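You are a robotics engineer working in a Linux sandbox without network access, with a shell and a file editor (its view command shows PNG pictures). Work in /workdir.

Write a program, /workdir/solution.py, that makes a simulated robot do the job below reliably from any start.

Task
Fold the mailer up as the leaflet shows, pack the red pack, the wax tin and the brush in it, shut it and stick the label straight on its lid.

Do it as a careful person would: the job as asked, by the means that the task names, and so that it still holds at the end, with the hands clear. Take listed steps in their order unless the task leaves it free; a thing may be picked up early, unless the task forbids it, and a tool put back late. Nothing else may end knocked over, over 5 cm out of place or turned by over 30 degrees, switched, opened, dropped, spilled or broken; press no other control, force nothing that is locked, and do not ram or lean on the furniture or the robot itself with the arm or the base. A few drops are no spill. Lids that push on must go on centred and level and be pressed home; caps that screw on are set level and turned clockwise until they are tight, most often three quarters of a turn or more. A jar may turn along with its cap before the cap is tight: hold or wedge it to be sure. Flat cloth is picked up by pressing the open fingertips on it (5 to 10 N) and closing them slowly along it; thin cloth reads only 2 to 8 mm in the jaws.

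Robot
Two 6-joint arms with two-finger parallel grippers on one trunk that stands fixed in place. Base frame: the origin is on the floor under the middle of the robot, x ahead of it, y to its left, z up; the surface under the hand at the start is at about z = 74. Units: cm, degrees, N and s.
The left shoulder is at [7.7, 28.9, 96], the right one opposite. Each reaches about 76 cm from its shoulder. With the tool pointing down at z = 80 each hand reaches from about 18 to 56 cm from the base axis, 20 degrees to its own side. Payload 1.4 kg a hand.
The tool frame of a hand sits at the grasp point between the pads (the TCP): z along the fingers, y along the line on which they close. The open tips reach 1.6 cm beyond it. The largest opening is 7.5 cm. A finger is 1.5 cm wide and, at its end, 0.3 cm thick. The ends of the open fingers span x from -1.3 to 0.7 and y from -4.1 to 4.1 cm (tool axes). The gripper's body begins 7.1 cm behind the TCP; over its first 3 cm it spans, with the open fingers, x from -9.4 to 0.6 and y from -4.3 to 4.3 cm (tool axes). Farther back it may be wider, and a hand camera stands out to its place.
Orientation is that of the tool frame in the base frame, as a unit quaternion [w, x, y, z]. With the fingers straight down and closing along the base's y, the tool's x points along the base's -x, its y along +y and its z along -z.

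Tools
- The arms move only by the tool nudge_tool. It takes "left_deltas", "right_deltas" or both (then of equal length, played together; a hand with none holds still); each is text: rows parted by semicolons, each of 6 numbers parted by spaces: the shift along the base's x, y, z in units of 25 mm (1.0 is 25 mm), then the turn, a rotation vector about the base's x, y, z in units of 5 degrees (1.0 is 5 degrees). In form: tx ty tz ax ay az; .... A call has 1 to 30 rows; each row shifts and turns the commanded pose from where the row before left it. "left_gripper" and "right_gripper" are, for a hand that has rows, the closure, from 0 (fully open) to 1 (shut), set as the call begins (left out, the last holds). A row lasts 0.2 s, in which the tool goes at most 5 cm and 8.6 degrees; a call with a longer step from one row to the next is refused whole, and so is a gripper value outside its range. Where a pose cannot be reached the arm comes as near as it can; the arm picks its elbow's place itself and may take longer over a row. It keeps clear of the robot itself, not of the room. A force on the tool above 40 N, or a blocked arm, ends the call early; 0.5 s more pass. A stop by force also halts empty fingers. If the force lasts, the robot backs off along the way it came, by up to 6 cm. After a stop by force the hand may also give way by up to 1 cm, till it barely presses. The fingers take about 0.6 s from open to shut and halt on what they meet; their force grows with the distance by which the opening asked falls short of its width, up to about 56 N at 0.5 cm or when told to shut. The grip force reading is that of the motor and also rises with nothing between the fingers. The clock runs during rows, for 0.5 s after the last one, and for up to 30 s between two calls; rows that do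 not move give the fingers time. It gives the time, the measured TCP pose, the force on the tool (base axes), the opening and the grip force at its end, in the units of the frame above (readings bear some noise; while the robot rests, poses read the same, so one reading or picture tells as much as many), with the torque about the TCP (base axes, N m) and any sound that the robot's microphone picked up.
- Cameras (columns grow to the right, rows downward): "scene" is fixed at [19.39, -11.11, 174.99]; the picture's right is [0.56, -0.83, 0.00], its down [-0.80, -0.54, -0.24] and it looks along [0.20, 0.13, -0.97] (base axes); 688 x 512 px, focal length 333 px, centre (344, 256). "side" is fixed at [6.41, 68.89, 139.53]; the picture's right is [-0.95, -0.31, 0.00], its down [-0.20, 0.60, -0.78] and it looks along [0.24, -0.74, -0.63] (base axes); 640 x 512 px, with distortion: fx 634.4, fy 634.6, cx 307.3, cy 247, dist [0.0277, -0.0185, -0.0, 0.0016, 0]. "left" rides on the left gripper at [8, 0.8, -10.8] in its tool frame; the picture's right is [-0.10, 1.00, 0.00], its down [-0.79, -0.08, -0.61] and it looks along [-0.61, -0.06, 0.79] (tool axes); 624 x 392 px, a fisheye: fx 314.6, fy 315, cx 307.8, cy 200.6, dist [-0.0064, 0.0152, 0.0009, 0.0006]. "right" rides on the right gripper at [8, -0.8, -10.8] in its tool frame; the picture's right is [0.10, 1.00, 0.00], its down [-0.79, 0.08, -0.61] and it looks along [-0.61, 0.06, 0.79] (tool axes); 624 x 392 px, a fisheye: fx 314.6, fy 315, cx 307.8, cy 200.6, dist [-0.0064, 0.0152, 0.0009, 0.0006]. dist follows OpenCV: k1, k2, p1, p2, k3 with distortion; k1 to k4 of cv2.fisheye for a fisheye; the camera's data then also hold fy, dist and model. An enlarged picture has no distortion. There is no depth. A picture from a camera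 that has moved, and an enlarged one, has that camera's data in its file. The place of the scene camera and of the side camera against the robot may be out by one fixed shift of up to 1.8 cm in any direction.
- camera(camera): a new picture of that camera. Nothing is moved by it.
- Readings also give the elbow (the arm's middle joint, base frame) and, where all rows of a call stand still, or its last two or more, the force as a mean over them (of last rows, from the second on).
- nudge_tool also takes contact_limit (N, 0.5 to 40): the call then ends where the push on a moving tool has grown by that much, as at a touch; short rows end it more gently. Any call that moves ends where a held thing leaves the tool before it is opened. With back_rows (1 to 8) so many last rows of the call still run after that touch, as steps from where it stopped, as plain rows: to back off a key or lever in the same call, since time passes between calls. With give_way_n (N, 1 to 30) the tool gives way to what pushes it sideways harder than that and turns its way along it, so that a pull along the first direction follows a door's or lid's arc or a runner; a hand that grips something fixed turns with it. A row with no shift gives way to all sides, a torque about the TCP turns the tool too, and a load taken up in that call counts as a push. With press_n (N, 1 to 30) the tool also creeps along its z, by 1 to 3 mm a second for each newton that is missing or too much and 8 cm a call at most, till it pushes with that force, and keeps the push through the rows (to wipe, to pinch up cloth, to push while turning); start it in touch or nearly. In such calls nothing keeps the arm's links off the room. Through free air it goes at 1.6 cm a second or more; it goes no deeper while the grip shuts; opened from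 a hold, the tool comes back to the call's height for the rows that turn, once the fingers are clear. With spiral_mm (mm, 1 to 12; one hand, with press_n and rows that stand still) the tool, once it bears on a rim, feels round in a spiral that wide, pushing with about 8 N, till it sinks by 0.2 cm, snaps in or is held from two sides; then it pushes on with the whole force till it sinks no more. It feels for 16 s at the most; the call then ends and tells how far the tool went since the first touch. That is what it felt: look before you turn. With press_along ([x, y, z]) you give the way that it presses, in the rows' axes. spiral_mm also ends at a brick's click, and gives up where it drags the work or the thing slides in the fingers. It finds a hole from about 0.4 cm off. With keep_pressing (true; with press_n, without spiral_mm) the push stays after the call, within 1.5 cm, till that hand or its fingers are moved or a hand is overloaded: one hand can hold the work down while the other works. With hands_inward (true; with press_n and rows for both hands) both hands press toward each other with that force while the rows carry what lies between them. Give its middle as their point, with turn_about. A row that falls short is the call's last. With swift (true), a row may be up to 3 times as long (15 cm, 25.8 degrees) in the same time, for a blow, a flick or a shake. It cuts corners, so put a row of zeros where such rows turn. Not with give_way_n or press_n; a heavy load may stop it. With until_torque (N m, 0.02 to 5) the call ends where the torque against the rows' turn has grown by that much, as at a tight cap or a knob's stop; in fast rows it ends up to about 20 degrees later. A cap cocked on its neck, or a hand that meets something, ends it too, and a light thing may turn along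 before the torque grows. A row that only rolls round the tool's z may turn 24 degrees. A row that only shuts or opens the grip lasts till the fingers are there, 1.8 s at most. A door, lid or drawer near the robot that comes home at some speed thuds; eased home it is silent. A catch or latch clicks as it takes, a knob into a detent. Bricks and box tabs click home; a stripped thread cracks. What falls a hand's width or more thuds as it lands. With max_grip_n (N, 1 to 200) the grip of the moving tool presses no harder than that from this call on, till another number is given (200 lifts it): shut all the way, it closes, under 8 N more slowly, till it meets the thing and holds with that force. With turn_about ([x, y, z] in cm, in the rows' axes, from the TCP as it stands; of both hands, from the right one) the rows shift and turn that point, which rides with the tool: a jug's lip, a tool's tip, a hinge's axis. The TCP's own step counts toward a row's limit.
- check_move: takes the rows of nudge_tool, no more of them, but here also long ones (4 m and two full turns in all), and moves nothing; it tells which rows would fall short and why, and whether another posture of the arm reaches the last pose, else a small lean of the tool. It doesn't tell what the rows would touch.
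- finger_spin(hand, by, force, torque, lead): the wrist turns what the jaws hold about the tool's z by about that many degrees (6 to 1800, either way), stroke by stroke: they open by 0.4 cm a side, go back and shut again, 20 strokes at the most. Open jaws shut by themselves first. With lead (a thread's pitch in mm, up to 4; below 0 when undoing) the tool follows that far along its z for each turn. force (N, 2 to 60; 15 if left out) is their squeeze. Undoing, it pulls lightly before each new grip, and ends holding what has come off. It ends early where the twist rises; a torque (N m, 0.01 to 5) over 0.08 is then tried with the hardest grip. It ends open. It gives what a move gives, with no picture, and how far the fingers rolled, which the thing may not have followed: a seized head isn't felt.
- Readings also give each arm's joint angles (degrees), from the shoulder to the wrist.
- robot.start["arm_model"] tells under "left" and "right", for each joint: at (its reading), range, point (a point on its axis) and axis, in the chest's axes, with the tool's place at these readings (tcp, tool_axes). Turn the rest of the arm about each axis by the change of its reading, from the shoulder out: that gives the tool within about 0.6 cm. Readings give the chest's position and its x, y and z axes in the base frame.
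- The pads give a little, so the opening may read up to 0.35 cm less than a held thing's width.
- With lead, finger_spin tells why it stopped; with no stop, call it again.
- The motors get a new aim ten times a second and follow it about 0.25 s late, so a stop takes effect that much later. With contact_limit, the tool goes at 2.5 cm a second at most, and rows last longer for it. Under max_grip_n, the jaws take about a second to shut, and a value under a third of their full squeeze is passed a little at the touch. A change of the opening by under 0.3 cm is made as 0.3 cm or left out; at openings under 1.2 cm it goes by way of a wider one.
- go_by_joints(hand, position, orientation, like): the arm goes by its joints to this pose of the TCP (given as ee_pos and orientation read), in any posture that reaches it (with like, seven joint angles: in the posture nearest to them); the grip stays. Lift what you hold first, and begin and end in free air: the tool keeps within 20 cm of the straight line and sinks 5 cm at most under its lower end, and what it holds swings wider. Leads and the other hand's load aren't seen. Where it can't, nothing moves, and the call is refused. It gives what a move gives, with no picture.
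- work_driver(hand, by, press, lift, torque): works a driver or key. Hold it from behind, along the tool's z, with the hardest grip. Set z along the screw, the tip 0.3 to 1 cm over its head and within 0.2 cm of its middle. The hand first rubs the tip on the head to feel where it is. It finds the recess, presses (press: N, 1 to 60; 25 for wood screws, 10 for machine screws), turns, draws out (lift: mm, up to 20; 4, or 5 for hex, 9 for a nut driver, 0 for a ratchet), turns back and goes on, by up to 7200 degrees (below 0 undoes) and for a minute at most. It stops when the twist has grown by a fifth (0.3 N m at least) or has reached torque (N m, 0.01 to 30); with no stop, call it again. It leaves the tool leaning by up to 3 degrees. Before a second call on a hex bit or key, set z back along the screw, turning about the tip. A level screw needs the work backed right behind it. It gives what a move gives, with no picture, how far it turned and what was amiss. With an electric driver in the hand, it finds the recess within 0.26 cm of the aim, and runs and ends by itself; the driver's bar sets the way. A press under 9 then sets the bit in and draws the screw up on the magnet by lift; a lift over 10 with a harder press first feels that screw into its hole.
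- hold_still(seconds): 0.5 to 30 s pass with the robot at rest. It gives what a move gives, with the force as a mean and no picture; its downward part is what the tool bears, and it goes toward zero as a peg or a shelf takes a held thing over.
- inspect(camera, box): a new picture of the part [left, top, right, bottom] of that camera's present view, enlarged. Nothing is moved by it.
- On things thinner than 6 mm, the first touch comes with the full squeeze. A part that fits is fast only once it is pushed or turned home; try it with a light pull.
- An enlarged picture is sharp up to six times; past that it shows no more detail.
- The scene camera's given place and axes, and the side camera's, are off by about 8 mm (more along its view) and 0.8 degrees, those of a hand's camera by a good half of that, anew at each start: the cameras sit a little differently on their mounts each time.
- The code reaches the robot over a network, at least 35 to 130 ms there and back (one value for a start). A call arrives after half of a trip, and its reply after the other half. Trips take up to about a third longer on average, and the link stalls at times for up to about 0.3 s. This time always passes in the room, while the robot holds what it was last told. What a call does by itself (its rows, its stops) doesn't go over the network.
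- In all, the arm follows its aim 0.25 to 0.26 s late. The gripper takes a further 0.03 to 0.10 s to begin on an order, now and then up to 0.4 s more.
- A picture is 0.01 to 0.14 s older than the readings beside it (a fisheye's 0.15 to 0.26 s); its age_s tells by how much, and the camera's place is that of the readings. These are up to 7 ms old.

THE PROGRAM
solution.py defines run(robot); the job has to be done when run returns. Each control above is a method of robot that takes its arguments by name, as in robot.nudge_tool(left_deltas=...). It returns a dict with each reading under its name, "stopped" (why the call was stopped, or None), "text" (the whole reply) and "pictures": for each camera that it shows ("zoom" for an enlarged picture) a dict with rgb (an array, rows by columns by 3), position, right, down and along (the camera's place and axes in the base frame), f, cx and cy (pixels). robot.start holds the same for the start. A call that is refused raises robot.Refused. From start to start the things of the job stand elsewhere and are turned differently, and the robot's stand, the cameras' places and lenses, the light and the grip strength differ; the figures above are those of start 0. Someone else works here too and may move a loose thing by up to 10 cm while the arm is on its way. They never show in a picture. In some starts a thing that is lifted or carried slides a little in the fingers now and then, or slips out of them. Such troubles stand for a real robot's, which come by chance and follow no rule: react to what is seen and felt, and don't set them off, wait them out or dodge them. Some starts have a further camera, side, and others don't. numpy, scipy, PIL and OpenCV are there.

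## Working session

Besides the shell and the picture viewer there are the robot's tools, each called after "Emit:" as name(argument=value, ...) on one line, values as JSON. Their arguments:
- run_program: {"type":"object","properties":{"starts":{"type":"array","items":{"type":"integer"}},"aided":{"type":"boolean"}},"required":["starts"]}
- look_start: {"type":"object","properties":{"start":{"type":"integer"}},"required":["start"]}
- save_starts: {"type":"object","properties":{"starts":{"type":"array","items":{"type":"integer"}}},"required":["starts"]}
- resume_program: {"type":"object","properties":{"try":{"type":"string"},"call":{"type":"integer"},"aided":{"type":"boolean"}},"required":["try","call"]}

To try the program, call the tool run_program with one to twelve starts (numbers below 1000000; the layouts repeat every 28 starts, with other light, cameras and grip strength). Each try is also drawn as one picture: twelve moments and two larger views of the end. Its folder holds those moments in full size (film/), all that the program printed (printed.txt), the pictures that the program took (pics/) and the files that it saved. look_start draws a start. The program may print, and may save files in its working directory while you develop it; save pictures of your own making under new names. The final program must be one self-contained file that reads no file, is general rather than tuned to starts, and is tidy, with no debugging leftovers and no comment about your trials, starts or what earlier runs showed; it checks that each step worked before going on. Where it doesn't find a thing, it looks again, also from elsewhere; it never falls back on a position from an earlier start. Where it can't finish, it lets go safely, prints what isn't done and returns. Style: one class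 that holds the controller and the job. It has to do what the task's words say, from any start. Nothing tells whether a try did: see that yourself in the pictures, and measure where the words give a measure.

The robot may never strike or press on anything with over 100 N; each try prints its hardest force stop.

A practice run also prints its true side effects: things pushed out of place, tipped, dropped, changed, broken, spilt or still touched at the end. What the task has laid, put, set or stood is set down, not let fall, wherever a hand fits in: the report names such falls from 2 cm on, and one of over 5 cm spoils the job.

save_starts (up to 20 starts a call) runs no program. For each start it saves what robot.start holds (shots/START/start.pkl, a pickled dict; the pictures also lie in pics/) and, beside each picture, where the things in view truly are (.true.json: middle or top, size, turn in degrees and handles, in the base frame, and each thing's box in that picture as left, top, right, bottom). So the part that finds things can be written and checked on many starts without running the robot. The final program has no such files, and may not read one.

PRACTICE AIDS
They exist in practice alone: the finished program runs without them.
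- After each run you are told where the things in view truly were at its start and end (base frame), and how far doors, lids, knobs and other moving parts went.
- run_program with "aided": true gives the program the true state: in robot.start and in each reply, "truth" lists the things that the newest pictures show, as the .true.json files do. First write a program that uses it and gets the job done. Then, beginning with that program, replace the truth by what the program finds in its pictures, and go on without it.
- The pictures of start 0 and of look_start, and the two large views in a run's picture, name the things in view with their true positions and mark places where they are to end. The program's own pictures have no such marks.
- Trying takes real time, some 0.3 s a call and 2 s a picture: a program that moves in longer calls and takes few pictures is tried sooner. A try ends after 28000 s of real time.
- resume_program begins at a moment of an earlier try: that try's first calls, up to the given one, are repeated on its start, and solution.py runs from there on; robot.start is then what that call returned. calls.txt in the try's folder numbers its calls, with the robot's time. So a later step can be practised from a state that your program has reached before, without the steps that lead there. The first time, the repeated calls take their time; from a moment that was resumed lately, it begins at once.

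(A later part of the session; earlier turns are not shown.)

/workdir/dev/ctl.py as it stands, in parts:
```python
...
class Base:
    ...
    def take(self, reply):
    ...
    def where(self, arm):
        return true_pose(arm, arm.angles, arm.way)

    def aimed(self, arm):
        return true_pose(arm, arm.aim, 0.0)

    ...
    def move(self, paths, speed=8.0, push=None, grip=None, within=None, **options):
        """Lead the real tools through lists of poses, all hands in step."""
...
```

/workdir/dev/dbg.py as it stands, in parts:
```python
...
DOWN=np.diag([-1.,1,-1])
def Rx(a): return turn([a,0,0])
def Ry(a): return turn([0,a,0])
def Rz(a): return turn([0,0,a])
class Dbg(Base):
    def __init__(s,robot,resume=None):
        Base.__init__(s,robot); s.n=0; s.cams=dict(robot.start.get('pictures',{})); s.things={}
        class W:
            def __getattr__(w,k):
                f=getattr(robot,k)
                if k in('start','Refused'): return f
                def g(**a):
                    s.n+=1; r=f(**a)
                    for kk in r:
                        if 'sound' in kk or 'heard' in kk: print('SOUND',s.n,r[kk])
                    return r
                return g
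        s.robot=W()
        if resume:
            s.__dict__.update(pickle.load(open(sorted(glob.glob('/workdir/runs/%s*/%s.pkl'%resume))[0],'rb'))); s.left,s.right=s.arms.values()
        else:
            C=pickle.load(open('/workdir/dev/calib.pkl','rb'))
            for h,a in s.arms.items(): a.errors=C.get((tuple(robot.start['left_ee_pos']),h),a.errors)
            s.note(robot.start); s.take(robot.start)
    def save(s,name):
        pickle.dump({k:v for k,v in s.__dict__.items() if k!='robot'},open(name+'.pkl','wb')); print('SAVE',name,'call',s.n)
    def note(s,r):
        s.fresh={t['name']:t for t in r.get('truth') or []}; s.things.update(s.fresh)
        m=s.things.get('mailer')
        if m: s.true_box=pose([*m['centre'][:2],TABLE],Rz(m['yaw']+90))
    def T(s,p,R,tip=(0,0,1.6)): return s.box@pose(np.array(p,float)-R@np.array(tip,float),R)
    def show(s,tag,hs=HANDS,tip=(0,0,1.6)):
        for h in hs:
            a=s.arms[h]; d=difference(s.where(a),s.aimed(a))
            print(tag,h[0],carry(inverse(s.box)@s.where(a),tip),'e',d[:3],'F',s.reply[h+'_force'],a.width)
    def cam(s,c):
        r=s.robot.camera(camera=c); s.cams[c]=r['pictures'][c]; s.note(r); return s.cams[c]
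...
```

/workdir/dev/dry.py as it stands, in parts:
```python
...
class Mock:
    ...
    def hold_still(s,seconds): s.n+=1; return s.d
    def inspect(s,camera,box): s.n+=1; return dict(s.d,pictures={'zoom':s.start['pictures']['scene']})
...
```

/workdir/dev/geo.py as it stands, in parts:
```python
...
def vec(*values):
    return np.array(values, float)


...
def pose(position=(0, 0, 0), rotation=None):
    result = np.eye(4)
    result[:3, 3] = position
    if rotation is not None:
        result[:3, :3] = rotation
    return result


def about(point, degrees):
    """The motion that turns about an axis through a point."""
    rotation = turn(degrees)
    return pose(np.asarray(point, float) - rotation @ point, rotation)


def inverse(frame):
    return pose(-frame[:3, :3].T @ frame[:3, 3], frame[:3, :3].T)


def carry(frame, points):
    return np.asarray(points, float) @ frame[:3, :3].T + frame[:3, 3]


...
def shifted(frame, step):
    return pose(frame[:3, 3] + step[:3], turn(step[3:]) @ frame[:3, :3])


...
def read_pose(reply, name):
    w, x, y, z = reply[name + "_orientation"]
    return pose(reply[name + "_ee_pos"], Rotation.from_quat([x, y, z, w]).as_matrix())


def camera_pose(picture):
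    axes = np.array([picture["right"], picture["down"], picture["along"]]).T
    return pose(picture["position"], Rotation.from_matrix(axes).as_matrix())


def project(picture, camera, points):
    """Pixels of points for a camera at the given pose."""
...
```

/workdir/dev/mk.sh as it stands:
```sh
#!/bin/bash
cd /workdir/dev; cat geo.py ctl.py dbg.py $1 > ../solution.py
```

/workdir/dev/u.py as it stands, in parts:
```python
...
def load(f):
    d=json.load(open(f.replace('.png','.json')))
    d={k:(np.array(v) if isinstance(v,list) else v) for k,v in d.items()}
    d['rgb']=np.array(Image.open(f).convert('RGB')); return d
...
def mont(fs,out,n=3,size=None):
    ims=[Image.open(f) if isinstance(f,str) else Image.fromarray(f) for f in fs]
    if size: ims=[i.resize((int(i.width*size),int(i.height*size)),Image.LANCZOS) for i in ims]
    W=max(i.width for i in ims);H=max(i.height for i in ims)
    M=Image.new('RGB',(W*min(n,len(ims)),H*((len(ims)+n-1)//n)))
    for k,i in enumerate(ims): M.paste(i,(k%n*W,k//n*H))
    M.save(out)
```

Emit:
resume_program(try="011_start3", call=55, aided=true)

```text
start 3: the program ran to its end; ended at 101 s after 27 calls; force stops 0; side effects: so mailer front is still touched; picture: runs/013_start3/film.png
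truly, at the start (base frame, cm): mailer middle [42.1, 8.6, 74.2], turned -94.0 degrees; red pack middle [34.1, -25.9, 74.8], turned -70.0 degrees; mailer inside top [42.5, 8.6, 74.3], turned -94.0 degrees; wax tin middle [60.7, -16.7, 74.8], turned -27.0 degrees; brush middle [45.8, -23.2, 74.9], turned 109.0 degrees; label middle [43.4, 37.8, 81.5], turned -65.0 degrees; mailer front wall middle [33.3, 9.3, 74.2], turned to 0.0 degrees (shut 90.0, open 0.0); mailer left front ear middle [34.3, 21.2, 74.2], turned to -0.0 degrees (shut 90.0, open 0.0); mailer right inner wall middle [40.6, -11.2, 74.2], turned to 0.0 degrees (shut 90.0, open 0.0); mailer right front ear middle [32.5, -2.7, 74.2], turned to -0.0 degrees (shut 90.0, open 0.0); mailer right wall top middle [40.8, -7.8, 74.2], turned to 0.0 degrees (shut 90.0, open 0.0); mailer right outer wall middle [41.1, -4.3, 74.2], turned to -0.0 degrees (shut 90.0, open 0.0); mailer left outer wall middle [43.1, 21.6, 74.2], turned to -0.0 degrees (shut 90.0, open 0.0); mailer left wall top middle [43.3, 25.1, 74.2], turned to 0.0 degrees (shut 90.0, open 0.0); mailer left inner wall middle [43.6, 28.5, 74.2], turned to 0.0 degrees (shut 90.0, open 0.0); mailer right back ear middle [49.8, -4.0, 74.1], turned to 0.0 degrees (shut 90.0, open 0.0)
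truly, at the end (base frame, cm): mailer middle [42.1, 8.7, 74.2], turned -94.0 degrees; red pack middle [34.1, -25.9, 74.8], turned -70.0 degrees; mailer inside top [42.5, 8.7, 74.3], turned -94.0 degrees; wax tin middle [60.7, -16.7, 74.8], turned -27.0 degrees; brush middle [45.8, -23.2, 74.9], turned 109.0 degrees; label middle [43.4, 37.8, 81.5], turned -65.0 degrees; mailer right front ear middle [32.5, -2.6, 74.2], turned to 1.5 degrees (shut 90.0, open 0.0); mailer front wall middle [33.3, 9.4, 74.1], turned to -0.0 degrees (shut 90.0, open 0.0); mailer left front ear middle [34.4, 21.3, 74.2], turned to 0.0 degrees (shut 90.0, open 0.0); mailer right outer wall middle [41.1, -4.3, 74.2], turned to 0.1 degrees (shut 90.0, open 0.0); mailer right wall top middle [40.8, -7.7, 74.2], turned to -0.2 degrees (shut 90.0, open 0.0); mailer left outer wall middle [43.1, 21.7, 74.2], turned to 0.0 degrees (shut 90.0, open 0.0); mailer right inner wall middle [40.6, -11.2, 74.2], turned to 0.1 degrees (shut 90.0, open 0.0); mailer left wall top middle [43.4, 25.1, 74.2], turned to -0.0 degrees (shut 90.0, open 0.0); mailer left inner wall middle [43.6, 28.6, 74.2], turned to -0.0 degrees (shut 90.0, open 0.0); mailer right back ear middle [49.8, -3.9, 74.2], turned to 0.0 degrees (shut 90.0, open 0.0)
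truly, parts that move: mailer front wall turns from 90 (shut) to 0 (open) degrees: 0 at the start, 0 to 0 on the way, -0 at the end; mailer left front ear turns from 90 (shut) to 0 (open) degrees: -0 at the start, -0 to -0 on the way, 0 at the end; mailer right inner wall turns from 90 (shut) to 0 (open) degrees: 0 at the start, 0 to 0.1 on the way, 0.1 at the end; mailer right front ear turns from 90 (shut) to 0 (open) degrees: -0 at the start, -0 to 1.5 on the way, 1.5 at the end; mailer right wall top turns from 90 (shut) to 0 (open) degrees: 0 at the start, -0.2 to 0 on the way, -0.2 at the end; mailer right outer wall turns from 90 (shut) to 0 (open) degrees: -0 at the start, -0 to 0.1 on the way, 0.1 at the end; mailer left outer wall turns from 90 (shut) to 0 (open) degrees: -0 at the start, -0 to -0 on the way, 0 at the end; mailer left wall top turns from 90 (shut) to 0 (open) degrees: 0 at the start, 0 to 0 on the way, -0 at the end
p -> 0.8 r [ -8.89 -14.25   0.22] e [0.11 0.22 0.28] F [-3.5, -12.0, 3.6] 7.49
6 -> 1.5 r [ -8.23 -10.04   1.19] e [0.98 4.1  1.08] F [1.5, 1.8, -2.4] 7.49
12 -> 1.5 r [-8.18 -9.9   1.42] e [1.04 4.15 0.82] F [0.8, -0.4, -2.5] 7.49
18 -> 1.5 r [ -8.27 -10.01   1.78] e [0.94 3.92 0.66] F [-0.7, -0.2, -3.3] 7.49
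24 -> 1.5 r [-8.31 -9.96  2.4 ] e [0.9  3.79 0.78] F [-0.3, -2.1, -2.7] 7.49
32 -> 1.5 r [-8.38 -9.84  2.93] e [0.83 3.6  0.92] F [-1.8, -2.5, -2.0] 7.49
40 -> 1.5 r [ -9.1  -11.67   2.67] e [0.01 1.57 0.37] F [-5.2, -4.6, 1.3] 7.49
50 -> 1.5 r [ -8.95 -11.37   2.69] e [0.14 1.26 0.36] F [-4.3, -5.2, 0.4] 7.49
60 -> 1.5 r [ -9.03 -10.93   2.68] e [0.02 1.   0.34] F [-3.5, -4.3, -0.4] 7.49
75 -> 1.5 r [ -9.19 -10.26   2.61] e [-0.13  0.51  0.2 ] F [-4.4, -6.0, -0.3] 7.49
90 -> 1.5 r [-9.28 -9.4   2.67] e [-0.26  0.11  0.19] F [-4.6, -6.2, 0.5] 7.49
back -> 1.5 r [ -8.81 -16.15   2.6 ] e [ 0.16 -0.16  0.08] F [3.8, 4.3, -2.3] 7.49
```

```bash
cd /workdir/dev; cat > e1.py <<'EOF'
def run(robot):
    b=Dbg(robot); b.box=b.true_box; T=b.T
    u=-8.3; w=6.4; ti=(0,w/2,1.6)
    def z(tag):
        r=b.robot.inspect(camera='right',box=[165,95,445,260]); b.note(r); b.show('%s -> %s'%(tag,b.fresh.get('mailer right front ear',{}).get('now')),['right'],(0,-b.right.width/2,1.6))
    b.move(dict(left=T((-8,25,22),DOWN),right=T((u,-12,15),DOWN)),grip=dict(right=w),speed=12)
    RR=Rx(3.5)@DOWN
    b.move(dict(right=T((u,-8.8,1.2),RR,ti)),within=.2)
    b.move(dict(right=T((u,-8.8,.2),RR,ti)),push=dict(right=vec(0,0,-10)),speed=3); z('down')
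    b.move(dict(right=T((u,-8.8,.2),RR,ti)),push=dict(right=vec(0,0,-10)),grip=dict(right=0),max_grip_n=4,rest=8); z('grip')
    P=b.where(b.right); H=carry(P,(0,b.right.width/2,1.6))
    for a in [4,8,14,20,30,40,50]:
        b.move(dict(right=about(H,-a*b.box[:3,0])@P),push=dict(right=vec(0,0,-10)),speed=3); z(a)
    b.save('a')
    b.move(dict(right=b.aimed(b.right)),push=dict(right=vec(0,0,-10)),grip=dict(right=7.5),rest=5); z('open')
    for i in range(2): b.robot.hold_still(seconds=20); z('wait')
EOF
./mk.sh e1.py
```

```text
(no output)
```

Emit:
run_program(starts=[3], aided=true)

```text
start 3: the program crashed; ended at 24 s after 18 calls; force stops 0; side effects: so mailer right front ear is still touched; picture: runs/014_start3/film.png
truly, at the start (base frame, cm): mailer middle [42.1, 8.6, 74.2], turned -94.0 degrees; red pack middle [34.1, -25.9, 74.8], turned -70.0 degrees; mailer inside top [42.5, 8.6, 74.3], turned -94.0 degrees; wax tin middle [60.7, -16.7, 74.8], turned -27.0 degrees; brush middle [45.8, -23.2, 74.9], turned 109.0 degrees; label middle [43.4, 37.8, 81.5], turned -65.0 degrees; mailer front wall middle [33.3, 9.3, 74.2], turned to 0.0 degrees (shut 90.0, open 0.0); mailer left front ear middle [34.3, 21.2, 74.2], turned to -0.0 degrees (shut 90.0, open 0.0); mailer right inner wall middle [40.6, -11.2, 74.2], turned to 0.0 degrees (shut 90.0, open 0.0); mailer right front ear middle [32.5, -2.7, 74.2], turned to -0.0 degrees (shut 90.0, open 0.0); mailer right wall top middle [40.8, -7.8, 74.2], turned to 0.0 degrees (shut 90.0, open 0.0); mailer right outer wall middle [41.1, -4.3, 74.2], turned to -0.0 degrees (shut 90.0, open 0.0); mailer left outer wall middle [43.1, 21.6, 74.2], turned to -0.0 degrees (shut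 90.0, open 0.0); mailer left wall top middle [43.3, 25.1, 74.2], turned to 0.0 degrees (shut 90.0, open 0.0); mailer left inner wall middle [43.6, 28.5, 74.2], turned to 0.0 degrees (shut 90.0, open 0.0); mailer right back ear middle [49.8, -4.0, 74.1], turned to 0.0 degrees (shut 90.0, open 0.0)
truly, at the end (base frame, cm): mailer middle [42.0, 8.4, 74.2], turned -94.0 degrees; red pack middle [34.1, -25.9, 74.8], turned -70.0 degrees; mailer inside top [42.4, 8.4, 74.3], turned -94.0 degrees; wax tin middle [60.7, -16.7, 74.8], turned -27.0 degrees; brush middle [45.8, -23.2, 74.9], turned 109.0 degrees; label middle [43.4, 37.8, 81.5], turned -65.0 degrees; mailer right front ear middle [32.5, -2.7, 75.4], turned to 29.1 degrees (shut 90.0, open 0.0); mailer right outer wall middle [41.1, -4.6, 74.2], turned to 0.0 degrees (shut 90.0, open 0.0); mailer right wall top middle [40.9, -8.0, 74.2], turned to -0.0 degrees (shut 90.0, open 0.0); mailer front wall middle [33.2, 9.0, 74.2], turned to -0.0 degrees (shut 90.0, open 0.0); mailer right inner wall middle [40.6, -11.5, 74.2], turned to -0.0 degrees (shut 90.0, open 0.0); mailer right back ear middle [49.8, -4.1, 74.2], turned to 0.0 degrees (shut 90.0, open 0.0); mailer back wall middle [50.8, 7.8, 74.2], turned to -0.0 degrees (shut 90.0, open 0.0); mailer left front ear middle [34.2, 21.0, 74.2], turned to 0.0 degrees (shut 90.0, open 0.0); label feeder middle [47.1, 39.5, 77.7], turned -65.0 degrees; mailer left inner wall middle [43.3, 28.3, 74.2], turned to -0.0 degrees (shut 90.0, open 0.0)
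truly, parts that move: mailer front wall turns from 90 (shut) to 0 (open) degrees: 0 at the start, 0 to 0 on the way, -0 at the end; mailer left front ear turns from 90 (shut) to 0 (open) degrees: -0 at the start, -0 to -0 on the way, 0 at the end; mailer right inner wall turns from 90 (shut) to 0 (open) degrees: 0 at the start, 0 to 0 on the way, -0 at the end; mailer right front ear turns from 90 (shut) to 0 (open) degrees: -0 at the start, -0 to 29.1 on the way, 29.1 at the end; mailer right wall top turns from 90 (shut) to 0 (open) degrees: 0 at the start, 0 to 0 on the way, -0 at the end; mailer right outer wall turns from 90 (shut) to 0 (open) degrees: -0 at the start, -0 to -0 on the way, 0 at the end; mailer left outer wall turns from 90 (shut) to 0 (open) degrees: -0 at the start, -0 to -0 on the way, -0 at the end; mailer left wall top turns from 90 (shut) to 0 (open) degrees: 0 at the start, 0 to 0 on the way, 0 at the end
down -> -0.0 r [ -8.43 -15.48  -0.13] e [-0.17 -0.27  0.03] F [1.3, 1.8, 15.0] 6.37
grip -> -0.0 r [ -8.52 -14.82  -0.14] e [-0.25 -0.39 -0.01] F [1.1, -0.3, 12.0] 4.83
4 -> 3.3 r [ -8.43 -14.87   0.15] e [ 0.1  -0.07 -0.03] F [-2.6, -4.9, 10.2] 4.83
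8 -> 7.2 r [ -8.41 -14.83   0.52] e [ 0.12 -0.04  0.02] F [-3.1, -5.3, 11.0] 4.83
14 -> 13.3 r [ -8.4  -14.69   1.06] e [0.13 0.01 0.06] F [-3.8, -5.0, 10.6] 4.79
20 -> 19.2 r [ -8.41 -14.52   1.57] e [0.12 0.06 0.08] F [-3.6, -5.6, 10.8] 4.79
30 -> 29.1 r [ -8.38 -14.14   2.36] e [0.16 0.13 0.1 ] F [-4.5, -5.9, 10.3] 4.79
Traceback (most recent call last):
  File "solution.py", line 324, in run
    b.move(dict(right=about(H,-a*b.box[:3,0])@P),push=dict(right=vec(0,0,-10)),speed=3); z(a)
    ~~~~~~^^^^^^^^^^^^^^^^^^^^^^^^^^^^^^^^^^^^^^^^^^^^^^^^^^^^^^^^^^^^^^^^^^^^^^^^^^^^^
  File "solution.py", line 227, in move
    raise Trouble("the %s arm cannot reach %s %s" % (name, goal[:3, 3].round(), aim.round()))
<run_path>.Trouble: the right arm cannot reach [33. -2. 77.] [ 50.  75.  41.  86. 109.  59.]
```

```bash
cd /workdir/dev; python3 - <<'EOF'
s=open('dbg.py').read()
s=s.replace("""            s.__dict__.update(pickle.load(open(sorted(glob.glob('/workdir/runs/%s*/%s.pkl'%resume))[0],'rb'))); s.left,s.right=s.arms.values()
""","""            f=open(glob.glob('/workdir/runs/%s*/states.pkl'%resume[0])[0],'rb')
            while f.peek(1):
                d=pickle.load(f)
                if d['n']<=resume[1]: last=d
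            s.__dict__.update(last); s.n=resume[1]; s.left,s.right=s.arms.values(); s.take(robot.start)
""")
s=s.replace("""        pickle.dump({k:v for k,v in s.__dict__.items() if k!='robot'},open(name+'.pkl','wb')); print('SAVE',name,'call',s.n)
""","""        print('SAVE',name,'call',s.n)
    def send(s,*a,**k):
        try: Base.send(s,*a,**k)
        finally:
            with open('states.pkl','ab') as f: pickle.dump({k:v for k,v in s.__dict__.items() if k not in('robot','cams','reply')},f)
""")
s+='''
def run(robot):
    try: go(robot)
    except Trouble as e: print('TROUBLE',e)
'''
open('dbg.py','w').write(s)
EOF
cat > e1.py <<'EOF'
def go(robot):
    b=Dbg(robot); b.box=b.true_box; T=b.T
    u=-8.3; w=6.4; ti=(0,w/2,1.6); to=(0,-3.75,1.6)
    def z(tag):
        r=b.robot.inspect(camera='right',box=[125,55,485,280]); b.note(r); b.show('%s -> %s'%(tag,b.fresh.get('mailer right front ear',{}).get('now')),['right'],(0,-b.right.width/2,1.6))
    b.move(dict(left=T((-8,25,22),DOWN),right=T((u,-12,15),DOWN)),grip=dict(right=w,left=0),speed=12)
    RR=Rx(3.5)@DOWN
    b.move(dict(right=T((u,-8.8,1.2),RR,ti)),within=.2)
    b.move(dict(right=T((u,-8.8,.2),RR,ti)),push=dict(right=vec(0,0,-10)),speed=3)
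    b.move(dict(right=T((u,-8.8,.2),RR,ti)),push=dict(right=vec(0,0,-10)),grip=dict(right=0),max_grip_n=4,rest=8); z('grip')
    P=b.where(b.right); H=carry(P,(0,b.right.width/2,1.6))
    b.move(dict(right=[about(H,-a*b.box[:3,0])@P for a in(5,10,15,20,25,30)]),push=dict(right=vec(0,0,-10)),speed=5); z(30)
    b.move(dict(right=b.aimed(b.right)),push=dict(right=vec(0,0,-10)),grip=dict(right=7.5),rest=5); z('open')
    b.robot.hold_still(seconds=20); z('wait')
    b.move(dict(right=[pose((0,-1,3))@b.aimed(b.right),T((u,-17,3),Rx(25)@DOWN,to)]))
    b.box=b.true_box
    b.move(dict(left=T((-8.5,6,2),Rx(-10)@DOWN)))
    b.move(dict(left=T((-8.5,6,.3),Rx(-10)@DOWN)),push=dict(left=vec(0,0,-10)),speed=3); z('held')
    b.save('held')
    RR=Rx(40)@DOWN
    b.move(dict(right=T((u,-16,.0),RR,to)),push=dict(right=vec(0,0,-2)),speed=3)
    b.move(dict(right=T((u,-13.5,.0),RR,to)),push=dict(right=vec(0,2,-1)),speed=3); z('in')
    for v,h in[(-11.5,1.2),(-10,2.5),(-8.5,2.5),(-7.5,2.2),(-7,1.4)]:
        RR=Rx(40 if v<-11 else 15)@DOWN
        b.move(dict(right=T((u,v,h),RR,to)),speed=4); z('at')
        b.move(dict(right=T((u,-14.5 if v<-11 else -13.5,min(h,1.2)),RR,to)),speed=4); z('   off')
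    for i in range(3): b.robot.hold_still(seconds=30); z('wait')
EOF
./mk.sh e1.py
```

```text
(no output)
```

Emit:
run_program(starts=[3], aided=true)

```text
start 3: the program ran to its end; ended at 170 s after 45 calls; force stops 0; side effects: so mailer front is still touched; picture: runs/015_start3/film.png
truly, at the start (base frame, cm): mailer middle [42.1, 8.6, 74.2], turned -94.0 degrees; red pack middle [34.1, -25.9, 74.8], turned -70.0 degrees; mailer inside top [42.5, 8.6, 74.3], turned -94.0 degrees; wax tin middle [60.7, -16.7, 74.8], turned -27.0 degrees; brush middle [45.8, -23.2, 74.9], turned 109.0 degrees; label middle [43.4, 37.8, 81.5], turned -65.0 degrees; mailer front wall middle [33.3, 9.3, 74.2], turned to 0.0 degrees (shut 90.0, open 0.0); mailer left front ear middle [34.3, 21.2, 74.2], turned to -0.0 degrees (shut 90.0, open 0.0); mailer right inner wall middle [40.6, -11.2, 74.2], turned to 0.0 degrees (shut 90.0, open 0.0); mailer right front ear middle [32.5, -2.7, 74.2], turned to -0.0 degrees (shut 90.0, open 0.0); mailer right wall top middle [40.8, -7.8, 74.2], turned to 0.0 degrees (shut 90.0, open 0.0); mailer right outer wall middle [41.1, -4.3, 74.2], turned to -0.0 degrees (shut 90.0, open 0.0); mailer left outer wall middle [43.1, 21.6, 74.2], turned to -0.0 degrees (shut 90.0, open 0.0); mailer left wall top middle [43.3, 25.1, 74.2], turned to 0.0 degrees (shut 90.0, open 0.0); mailer left inner wall middle [43.6, 28.5, 74.2], turned to 0.0 degrees (shut 90.0, open 0.0); mailer right back ear middle [49.8, -4.0, 74.1], turned to 0.0 degrees (shut 90.0, open 0.0)
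truly, at the end (base frame, cm): mailer middle [41.9, 8.4, 74.2], turned -94.0 degrees; red pack middle [34.1, -25.9, 74.8], turned -70.0 degrees; mailer inside top [42.3, 8.3, 74.3], turned -94.0 degrees; wax tin middle [60.7, -16.7, 74.8], turned -27.0 degrees; brush middle [45.8, -23.2, 74.9], turned 109.0 degrees; label middle [43.4, 37.8, 81.5], turned -65.0 degrees; mailer right front ear middle [32.6, -1.9, 76.3], turned to 58.2 degrees (shut 90.0, open 0.0); mailer left front ear middle [34.0, 20.9, 74.2], turned to 0.0 degrees (shut 90.0, open 0.0); mailer front wall middle [33.2, 8.9, 74.1], turned to -0.0 degrees (shut 90.0, open 0.0); mailer right outer wall middle [41.1, -4.6, 74.2], turned to -0.0 degrees (shut 90.0, open 0.0); mailer right wall top middle [40.9, -8.1, 74.2], turned to -0.0 degrees (shut 90.0, open 0.0); mailer left outer wall middle [42.8, 21.3, 74.2], turned to 0.0 degrees (shut 90.0, open 0.0); mailer right inner wall middle [40.7, -11.5, 74.2], turned to -0.0 degrees (shut 90.0, open 0.0); mailer left wall top middle [43.0, 24.8, 74.2], turned to -0.0 degrees (shut 90.0, open 0.0); mailer left inner wall middle [43.2, 28.2, 74.2], turned to -0.0 degrees (shut 90.0, open 0.0); mailer right back ear middle [49.8, -4.2, 74.2], turned to 0.0 degrees (shut 90.0, open 0.0)
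truly, parts that move: mailer front wall turns from 90 (shut) to 0 (open) degrees: 0 at the start, 0 to 0 on the way, -0 at the end; mailer left front ear turns from 90 (shut) to 0 (open) degrees: -0 at the start, -0 to -0 on the way, 0 at the end; mailer right inner wall turns from 90 (shut) to 0 (open) degrees: 0 at the start, 0 to 0 on the way, -0 at the end; mailer right front ear turns from 90 (shut) to 0 (open) degrees: -0 at the start, -0 to 112.8 on the way, 58.2 at the end; mailer right wall top turns from 90 (shut) to 0 (open) degrees: 0 at the start, 0 to 0 on the way, -0 at the end; mailer right outer wall turns from 90 (shut) to 0 (open) degrees: -0 at the start, -0 to -0 on the way, -0 at the end; mailer left outer wall turns from 90 (shut) to 0 (open) degrees: -0 at the start, -0 to -0 on the way, 0 at the end; mailer left wall top turns from 90 (shut) to 0 (open) degrees: 0 at the start, 0 to 0 on the way, -0 at the end
grip -> 0.1 r [ -8.46 -15.04  -0.15] e [-0.18 -0.48 -0.03] F [1.1, 0.0, 14.7] 5.08
30 -> 29.2 r [ -8.32 -14.21   2.41] e [0.11 0.01 0.14] F [-3.8, -5.5, 11.9] 4.51
open -> 3.9 r [ -8.34 -16.29   3.68] e [ 0.01 -0.78  0.59] F [-1.6, -4.1, 11.9] 7.42
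wait -> 3.7 r [ -8.34 -16.29   3.68] e [ 0.01 -0.78  0.59] F [-1.6, -4.1, 11.9] 7.42
held -> 7.5 r [ -7.98 -16.86   3.08] e [ 0.14 -0.09  0.08] F [3.9, 1.7, -1.7] 7.49
SAVE held call 16
in -> 12.5 r [ -8.06 -13.82   0.12] e [ 0.25 -0.29  0.09] F [-3.2, -5.0, 5.5] 7.49
at -> 32.8 r [ -8.35 -12.12   0.75] e [-0.07 -0.55 -0.49] F [-0.6, -1.8, -3.6] 7.49
   off -> 16.0 r [ -7.95 -14.39   1.27] e [0.35 0.07 0.07] F [2.6, 2.6, -3.5] 7.49
at -> 71.6 r [ -8.2  -10.42   2.31] e [ 0.06 -0.41 -0.21] F [-4.5, -5.3, 0.6] 7.49
   off -> 35.6 r [ -8.25 -13.51   1.25] e [ 0.1  -0.02  0.04] F [3.8, 4.6, -1.5] 7.49
at -> 81.7 r [-8.35 -9.83  2.22] e [-0.11 -1.22 -0.41] F [-3.8, -6.4, -0.1] 7.49
   off -> 40.4 r [ -8.36 -13.53   1.17] e [-0.03 -0.04 -0.03] F [4.2, 4.0, -1.6] 7.49
at -> 105.7 r [-8.4  -9.02  1.87] e [-0.18 -1.39 -0.49] F [-4.0, -7.5, 0.2] 7.49
   off -> 53.3 r [ -8.31 -13.47   1.2 ] e [0.03 0.01 0.01] F [4.6, 4.2, -1.8] 7.49
at -> 112.8 r [-8.38 -9.03  1.2 ] e [-0.18 -1.86 -0.42] F [-3.3, -8.4, 1.8] 7.49
   off -> 58.3 r [ -8.3  -13.5    1.22] e [ 0.02 -0.01  0.01] F [3.2, 2.9, -2.2] 7.49
wait -> 58.2 r [ -8.3  -13.5    1.22] e [ 0.02 -0.01  0.01] F [3.2, 2.9, -2.2] 7.49
wait -> 58.2 r [ -8.3  -13.5    1.22] e [ 0.02 -0.01  0.01] F [3.2, 2.9, -2.2] 7.49
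wait -> 58.2 r [ -8.3  -13.5    1.22] e [ 0.02 -0.01  0.01] F [3.2, 2.9, -2.2] 7.49
```

```bash
cd /workdir/dev; cat > e1.py <<'EOF'
def go(robot):
    b=Dbg(robot,('015',38)); T=b.T
    u=-8.3; to=(0,-3.75,1.6)
    def z(tag):
        r=b.robot.inspect(camera='right',box=[125,55,485,280]); b.note(r); b.show('%s -> %s'%(tag,b.fresh.get('mailer right front ear',{}).get('now')),['right'],(0,-b.right.width/2,1.6))
    RR=Rx(5)@DOWN
    b.move(dict(right=[T((u,-15,2),RR,to),T((u,-15,7),RR,to),T((u,-15,7),RR)]))
    b.move(dict(right=T((u,-15,7),RR)),grip=dict(right=0),rest=5,max_grip_n=200)
    b.move(dict(right=[T((u,-15,3.5),RR),T((u,-9.5,3.5),RR)]))
    for a in [115,130,145,160,175]:
        c,s=np.cos(np.radians(a)),np.sin(np.radians(a))
        b.move(dict(right=T((u,-9.5-3.5*c,.45+3.5*s),RR)),speed=4,push=dict(right=vec(0,2*s,2*c))); z(a)
    b.move(dict(right=[T((u,-9.5,3.5),RR),T((u,-14,3.5),RR)]),speed=4); z('off')
    b.robot.hold_still(seconds=30); z('wait')
EOF
./mk.sh e1.py
```

```text
(no output)
```

Emit:
resume_program(try="015_start3", call=38, aided=true)

```text
start 3: the program ran to its end; ended at 127 s after 17 calls; force stops 0; side effects: so mailer front is still touched; picture: runs/016_start3/film.png
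truly, at the start (base frame, cm): mailer middle [42.1, 8.6, 74.2], turned -94.0 degrees; red pack middle [34.1, -25.9, 74.8], turned -70.0 degrees; mailer inside top [42.5, 8.6, 74.3], turned -94.0 degrees; wax tin middle [60.7, -16.7, 74.8], turned -27.0 degrees; brush middle [45.8, -23.2, 74.9], turned 109.0 degrees; label middle [43.4, 37.8, 81.5], turned -65.0 degrees; mailer front wall middle [33.3, 9.3, 74.2], turned to 0.0 degrees (shut 90.0, open 0.0); mailer left front ear middle [34.3, 21.2, 74.2], turned to -0.0 degrees (shut 90.0, open 0.0); mailer right inner wall middle [40.6, -11.2, 74.2], turned to 0.0 degrees (shut 90.0, open 0.0); mailer right front ear middle [32.5, -2.7, 74.2], turned to -0.0 degrees (shut 90.0, open 0.0); mailer right wall top middle [40.8, -7.8, 74.2], turned to 0.0 degrees (shut 90.0, open 0.0); mailer right outer wall middle [41.1, -4.3, 74.2], turned to -0.0 degrees (shut 90.0, open 0.0); mailer left outer wall middle [43.1, 21.6, 74.2], turned to -0.0 degrees (shut 90.0, open 0.0); mailer left wall top middle [43.3, 25.1, 74.2], turned to 0.0 degrees (shut 90.0, open 0.0); mailer left inner wall middle [43.6, 28.5, 74.2], turned to 0.0 degrees (shut 90.0, open 0.0); mailer right back ear middle [49.8, -4.0, 74.1], turned to 0.0 degrees (shut 90.0, open 0.0)
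truly, at the end (base frame, cm): mailer middle [41.9, 8.4, 74.2], turned -94.0 degrees; red pack middle [34.1, -25.9, 74.8], turned -70.0 degrees; mailer inside top [42.3, 8.3, 74.3], turned -94.0 degrees; wax tin middle [60.7, -16.7, 74.8], turned -27.0 degrees; brush middle [45.8, -23.2, 74.9], turned 109.0 degrees; label middle [43.4, 37.8, 81.5], turned -65.0 degrees; mailer right front ear middle [32.7, -0.4, 76.7], turned to 92.9 degrees (shut 90.0, open 0.0); mailer left front ear middle [34.0, 20.9, 74.2], turned to 0.0 degrees (shut 90.0, open 0.0); mailer front wall middle [33.2, 8.9, 74.1], turned to -0.0 degrees (shut 90.0, open 0.0); mailer right outer wall middle [41.1, -4.6, 74.2], turned to 0.0 degrees (shut 90.0, open 0.0); mailer right wall top middle [40.9, -8.1, 74.2], turned to -0.0 degrees (shut 90.0, open 0.0); mailer right inner wall middle [40.7, -11.5, 74.2], turned to -0.0 degrees (shut 90.0, open 0.0); mailer left outer wall middle [42.8, 21.3, 74.2], turned to 0.0 degrees (shut 90.0, open 0.0); mailer left wall top middle [43.0, 24.8, 74.2], turned to 0.0 degrees (shut 90.0, open 0.0); mailer left inner wall middle [43.2, 28.2, 74.2], turned to -0.0 degrees (shut 90.0, open 0.0); mailer right back ear middle [49.8, -4.2, 74.2], turned to 0.0 degrees (shut 90.0, open 0.0)
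truly, parts that move: mailer front wall turns from 90 (shut) to 0 (open) degrees: 0 at the start, 0 to 0 on the way, -0 at the end; mailer left front ear turns from 90 (shut) to 0 (open) degrees: -0 at the start, -0 to -0 on the way, 0 at the end; mailer right inner wall turns from 90 (shut) to 0 (open) degrees: 0 at the start, 0 to 0 on the way, -0 at the end; mailer right front ear turns from 90 (shut) to 0 (open) degrees: -0 at the start, -0 to 172 on the way, 92.9 at the end; mailer right wall top turns from 90 (shut) to 0 (open) degrees: 0 at the start, 0 to 0 on the way, -0 at the end; mailer right outer wall turns from 90 (shut) to 0 (open) degrees: -0 at the start, -0 to -0 on the way, 0 at the end; mailer left outer wall turns from 90 (shut) to 0 (open) degrees: -0 at the start, -0 to -0 on the way, 0 at the end; mailer left wall top turns from 90 (shut) to 0 (open) degrees: 0 at the start, 0 to 0 on the way, 0 at the end
115 -> 118.8 r [-8.23 -7.89  3.56] e [ 0.07  0.12 -0.06] F [-4.1, -6.0, 1.3] 0.0
130 -> 131.5 r [-8.23 -7.18  3.08] e [ 0.05  0.06 -0.05] F [-4.4, -5.3, 1.0] 0.0
145 -> 145.7 r [-8.19 -6.54  2.39] e [ 0.1   0.09 -0.06] F [-4.3, -5.8, 2.3] 0.0
160 -> 161.4 r [-8.21 -6.15  1.42] e [ 0.08  0.05 -0.22] F [-4.2, -4.6, 1.5] 0.0
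175 -> 172.0 r [-8.22 -6.13  0.73] e [ 0.06 -0.11 -0.02] F [-4.4, -6.2, 2.8] 0.0
off -> 92.9 r [ -8.28 -13.89   3.56] e [0.04 0.11 0.06] F [4.0, 3.8, -1.8] 0.0
wait -> 92.9 r [ -8.28 -13.89   3.56] e [0.04 0.11 0.06] F [4.0, 3.8, -1.8] 0.0
```

```bash
cd /workdir/dev; cat > e1.py <<'EOF'
def go(robot):
    b=Dbg(robot,('015',38)); T=b.T
    u=-8.3; to=(0,-3.75,1.6)
    def z(tag):
        r=b.robot.inspect(camera='right',box=[125,55,485,280]); b.note(r); b.show('%s -> %s'%(tag,b.fresh.get('mailer right front ear',{}).get('now')),['right'],(0,-b.right.width/2,1.6))
    RR=Rx(5)@DOWN
    def P(a,r=3.5):
        c,s=np.cos(np.radians(a)),np.sin(np.radians(a))
        return T((u,-9.5-r*c,.45+r*s),RR)
    b.move(dict(right=[T((u,-15,2),RR,to),T((u,-15,7),RR,to),T((u,-15,7),RR)]))
    b.move(dict(right=T((u,-15,7),RR)),grip=dict(right=0),rest=5,max_grip_n=200)
    b.move(dict(right=[T((u,-15,3.5),RR),P(90),P(130)])); z(130)
    for i in range(3): b.robot.hold_still(seconds=30)
    b.move(dict(right=[P(90),T((u,-14,3.5),RR)]),speed=4); z('off')
    b.move(dict(right=[P(90),P(130),P(90),T((u,-14,3.5),RR)]*3),speed=8); z('off3')
    b.move(dict(right=[P(45,7),P(90,7),P(110,7),P(110),P(60),P(30,4)]),speed=6); z('back30')
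    b.move(dict(right=[P(60),P(110)]),speed=4); z('off')
    b.move(dict(right=[P(60),P(30,4),P(0,4)]),speed=4); z('back0')
    b.move(dict(right=[P(30,4),P(60),P(110)]),speed=4); z('off')
EOF
./mk.sh e1.py
```

```text
(no output)
```

Emit:
resume_program(try="015_start3", call=38, aided=true)

```text
start 3: the program ran to its end; ended at 202 s after 20 calls; force stops 0; side effects: so mailer front is still touched; picture: runs/017_start3/film.png
truly, at the start (base frame, cm): mailer middle [42.1, 8.6, 74.2], turned -94.0 degrees; red pack middle [34.1, -25.9, 74.8], turned -70.0 degrees; mailer inside top [42.5, 8.6, 74.3], turned -94.0 degrees; wax tin middle [60.7, -16.7, 74.8], turned -27.0 degrees; brush middle [45.8, -23.2, 74.9], turned 109.0 degrees; label middle [43.4, 37.8, 81.5], turned -65.0 degrees; mailer front wall middle [33.3, 9.3, 74.2], turned to 0.0 degrees (shut 90.0, open 0.0); mailer left front ear middle [34.3, 21.2, 74.2], turned to -0.0 degrees (shut 90.0, open 0.0); mailer right inner wall middle [40.6, -11.2, 74.2], turned to 0.0 degrees (shut 90.0, open 0.0); mailer right front ear middle [32.5, -2.7, 74.2], turned to -0.0 degrees (shut 90.0, open 0.0); mailer right wall top middle [40.8, -7.8, 74.2], turned to 0.0 degrees (shut 90.0, open 0.0); mailer right outer wall middle [41.1, -4.3, 74.2], turned to -0.0 degrees (shut 90.0, open 0.0); mailer left outer wall middle [43.1, 21.6, 74.2], turned to -0.0 degrees (shut 90.0, open 0.0); mailer left wall top middle [43.3, 25.1, 74.2], turned to 0.0 degrees (shut 90.0, open 0.0); mailer left inner wall middle [43.6, 28.5, 74.2], turned to 0.0 degrees (shut 90.0, open 0.0); mailer right back ear middle [49.8, -4.0, 74.1], turned to 0.0 degrees (shut 90.0, open 0.0)
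truly, at the end (base frame, cm): mailer middle [41.9, 8.4, 74.2], turned -94.0 degrees; red pack middle [34.1, -25.9, 74.8], turned -70.0 degrees; mailer inside top [42.3, 8.3, 74.3], turned -94.0 degrees; wax tin middle [60.7, -16.7, 74.8], turned -27.0 degrees; brush middle [45.8, -23.2, 74.9], turned 109.0 degrees; label middle [43.4, 37.8, 81.5], turned -65.0 degrees; mailer right front ear middle [32.6, -2.7, 75.4], turned to 29.1 degrees (shut 90.0, open 0.0); mailer left front ear middle [34.0, 20.9, 74.2], turned to 0.0 degrees (shut 90.0, open 0.0); mailer front wall middle [33.2, 8.9, 74.1], turned to -0.0 degrees (shut 90.0, open 0.0); mailer right outer wall middle [41.1, -4.6, 74.2], turned to -0.0 degrees (shut 90.0, open 0.0); mailer left outer wall middle [42.8, 21.3, 74.2], turned to 0.0 degrees (shut 90.0, open 0.0); mailer right wall top middle [40.9, -8.1, 74.2], turned to -0.0 degrees (shut 90.0, open 0.0); mailer left wall top middle [43.0, 24.8, 74.2], turned to -0.0 degrees (shut 90.0, open 0.0); mailer right inner wall middle [40.7, -11.5, 74.2], turned to -0.0 degrees (shut 90.0, open 0.0); mailer left inner wall middle [43.2, 28.2, 74.2], turned to -0.0 degrees (shut 90.0, open 0.0); mailer right back ear middle [49.8, -4.2, 74.2], turned to 0.0 degrees (shut 90.0, open 0.0)
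truly, parts that move: mailer front wall turns from 90 (shut) to 0 (open) degrees: 0 at the start, 0 to 0 on the way, -0 at the end; mailer left front ear turns from 90 (shut) to 0 (open) degrees: -0 at the start, -0 to -0 on the way, 0 at the end; mailer right inner wall turns from 90 (shut) to 0 (open) degrees: 0 at the start, 0 to 0 on the way, -0 at the end; mailer right front ear turns from 90 (shut) to 0 (open) degrees: -0 at the start, -0 to 123.7 on the way, 29.1 at the end; mailer right wall top turns from 90 (shut) to 0 (open) degrees: 0 at the start, 0 to 0 on the way, -0 at the end; mailer right outer wall turns from 90 (shut) to 0 (open) degrees: -0 at the start, -0 to -0 on the way, -0 at the end; mailer left outer wall turns from 90 (shut) to 0 (open) degrees: -0 at the start, -0 to -0 on the way, 0 at the end; mailer left wall top turns from 90 (shut) to 0 (open) degrees: 0 at the start, 0 to 0 on the way, -0 at the end
130 -> 123.6 r [-8.36 -7.75  3.17] e [-0.09 -0.47  0.04] F [-5.2, -5.4, 0.2] 0.0
off -> 73.2 r [ -8.33 -13.9    3.56] e [-0.01  0.1   0.05] F [3.6, 3.3, -1.5] 0.0
off3 -> 73.2 r [ -8.27 -13.91   3.51] e [0.04 0.09 0.01] F [3.8, 4.2, -1.5] 0.0
back30 -> 32.9 r [ -8.41 -12.71   2.55] e [-0.08  0.26  0.09] F [3.2, 3.6, -0.6] 0.0
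off -> 55.3 r [-8.3  -8.3   3.81] e [0.02 0.   0.07] F [-4.8, -5.6, 0.2] 0.0
back0 -> 6.2 r [ -8.38 -13.31   0.7 ] e [-0.07  0.18  0.24] F [-0.2, 1.4, 3.3] 0.0
off -> 29.1 r [-8.32 -8.36  3.76] e [-0.01 -0.05  0.03] F [-4.0, -6.0, 0.0] 0.0
```

```bash
cd /workdir/dev; cat > e1.py <<'EOF'
def go(robot):
    b=Dbg(robot); b.box=b.true_box; T=b.T; log=[]
    def snap():
        b.robot.hold_still(seconds=.5)
        p=b.cam('left'); mount=inverse(read_pose(b.reply,'left'))@camera_pose(p)
        C=b.where(b.left)@shifted(mount,b.left.errors[6:12])
        log.append((p,inverse(b.where(b.right))@C,b.right.width))
    b.move(dict(left=T((-6,14,22),Rz(-80)@Ry(-40)@DOWN),right=T((-8,-10,10),DOWN)),speed=12)
    for w in (0,7.5):
      for yaw,pit,rol in [(-45,0,0),(0,0,0),(0,0,25),(0,0,45),(45,20,0),(90,0,0),(90,45,0),(90,65,0),(135,0,0),(165,0,-30),(0,60,0),(0,80,45),(0,0,80)]:
        try:
            R=Rz(yaw)@Rx(rol)@Ry(-pit)@DOWN
            b.move(dict(right=T((-3,-9,17),R,(-3,0,-8))),speed=15,grip=dict(right=w)); snap()
        except Trouble as e: print(yaw,pit,rol,e)
    pickle.dump(log,open('log.pkl','wb'))
EOF
./mk.sh e1.py
```

```text
(no output)
```

Emit:
run_program(starts=[3], aided=true)

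```text
start 3: the program ran to its end; ended at 105 s after 79 calls; force stops 0; side effects: none; picture: runs/018_start3/film.png
truly, at the start (base frame, cm): mailer middle [42.1, 8.6, 74.2], turned -94.0 degrees; red pack middle [34.1, -25.9, 74.8], turned -70.0 degrees; mailer inside top [42.5, 8.6, 74.3], turned -94.0 degrees; wax tin middle [60.7, -16.7, 74.8], turned -27.0 degrees; brush middle [45.8, -23.2, 74.9], turned 109.0 degrees; label middle [43.4, 37.8, 81.5], turned -65.0 degrees; mailer front wall middle [33.3, 9.3, 74.2], turned to 0.0 degrees (shut 90.0, open 0.0); mailer left front ear middle [34.3, 21.2, 74.2], turned to -0.0 degrees (shut 90.0, open 0.0); mailer right inner wall middle [40.6, -11.2, 74.2], turned to 0.0 degrees (shut 90.0, open 0.0); mailer right front ear middle [32.5, -2.7, 74.2], turned to -0.0 degrees (shut 90.0, open 0.0); mailer right wall top middle [40.8, -7.8, 74.2], turned to 0.0 degrees (shut 90.0, open 0.0); mailer right outer wall middle [41.1, -4.3, 74.2], turned to -0.0 degrees (shut 90.0, open 0.0); mailer left outer wall middle [43.1, 21.6, 74.2], turned to -0.0 degrees (shut 90.0, open 0.0); mailer left wall top middle [43.3, 25.1, 74.2], turned to 0.0 degrees (shut 90.0, open 0.0); mailer left inner wall middle [43.6, 28.5, 74.2], turned to 0.0 degrees (shut 90.0, open 0.0); mailer right back ear middle [49.8, -4.0, 74.1], turned to 0.0 degrees (shut 90.0, open 0.0)
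truly, at the end (base frame, cm): mailer middle [42.1, 8.6, 74.2], turned -94.0 degrees; red pack middle [34.1, -25.9, 74.8], turned -70.0 degrees; mailer inside top [42.5, 8.6, 74.3], turned -94.0 degrees; wax tin middle [60.7, -16.7, 74.8], turned -27.0 degrees; brush middle [45.8, -23.2, 74.9], turned 109.0 degrees; label middle [43.4, 37.8, 81.5], turned -65.0 degrees; mailer front wall middle [33.3, 9.3, 74.2], turned to 0.0 degrees (shut 90.0, open 0.0); mailer right front ear middle [32.5, -2.7, 74.2], turned to -0.0 degrees (shut 90.0, open 0.0); mailer right outer wall middle [41.1, -4.3, 74.2], turned to -0.0 degrees (shut 90.0, open 0.0); mailer left front ear middle [34.3, 21.2, 74.2], turned to -0.0 degrees (shut 90.0, open 0.0); mailer back wall middle [50.9, 8.0, 74.1], turned to 0.0 degrees (shut 90.0, open 0.0); mailer left outer wall middle [43.1, 21.6, 74.2], turned to -0.0 degrees (shut 90.0, open 0.0); mailer right wall top middle [40.8, -7.8, 74.2], turned to 0.0 degrees (shut 90.0, open 0.0); mailer left wall top middle [43.3, 25.1, 74.2], turned to 0.0 degrees (shut 90.0, open 0.0); mailer right back ear middle [49.8, -4.0, 74.1], turned to 0.0 degrees (shut 90.0, open 0.0); mailer left inner wall middle [43.6, 28.5, 74.2], turned to 0.0 degrees (shut 90.0, open 0.0)
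truly, parts that move: mailer front wall turns from 90 (shut) to 0 (open) degrees: 0 at the start, 0 to 0 on the way, 0 at the end; mailer left front ear turns from 90 (shut) to 0 (open) degrees: -0 at the start, -0 to -0 on the way, -0 at the end; mailer right inner wall turns from 90 (shut) to 0 (open) degrees: 0 at the start, 0 to 0 on the way, 0 at the end; mailer right front ear turns from 90 (shut) to 0 (open) degrees: -0 at the start, -0 to -0 on the way, -0 at the end; mailer right wall top turns from 90 (shut) to 0 (open) degrees: 0 at the start, 0 to 0 on the way, 0 at the end; mailer right outer wall turns from 90 (shut) to 0 (open) degrees: -0 at the start, -0 to -0 on the way, -0 at the end; mailer left outer wall turns from 90 (shut) to 0 (open) degrees: -0 at the start, -0 to -0 on the way, -0 at the end; mailer left wall top turns from 90 (shut) to 0 (open) degrees: 0 at the start, 0 to 0 on the way, 0 at the end
```

```bash
cd /workdir/dev; cat > g1.py <<'EOF'
from geo import *; from u import mont; import pickle
L=pickle.load(open('/workdir/runs/018_start3/log.pkl','rb'))
ims=[]
for p,C,w in L:
    q=project(p,C,vec(-3,0,-8)).astype(int); im=cv2.copyMakeBorder(p['rgb'],150,150,150,150,0)[q[1]+30:q[1]+270,q[0]+10:q[0]+290]
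    ims.append((255*(im/255.)**.6).astype(np.uint8))
mont([ims[i] for i in(0,1,2,3,5,7,10,11,14,16,18,20,23,24,25)],'/workdir/tmp/a.png',5,1.3)
EOF
python3 g1.py
```

```text
(no output)
```

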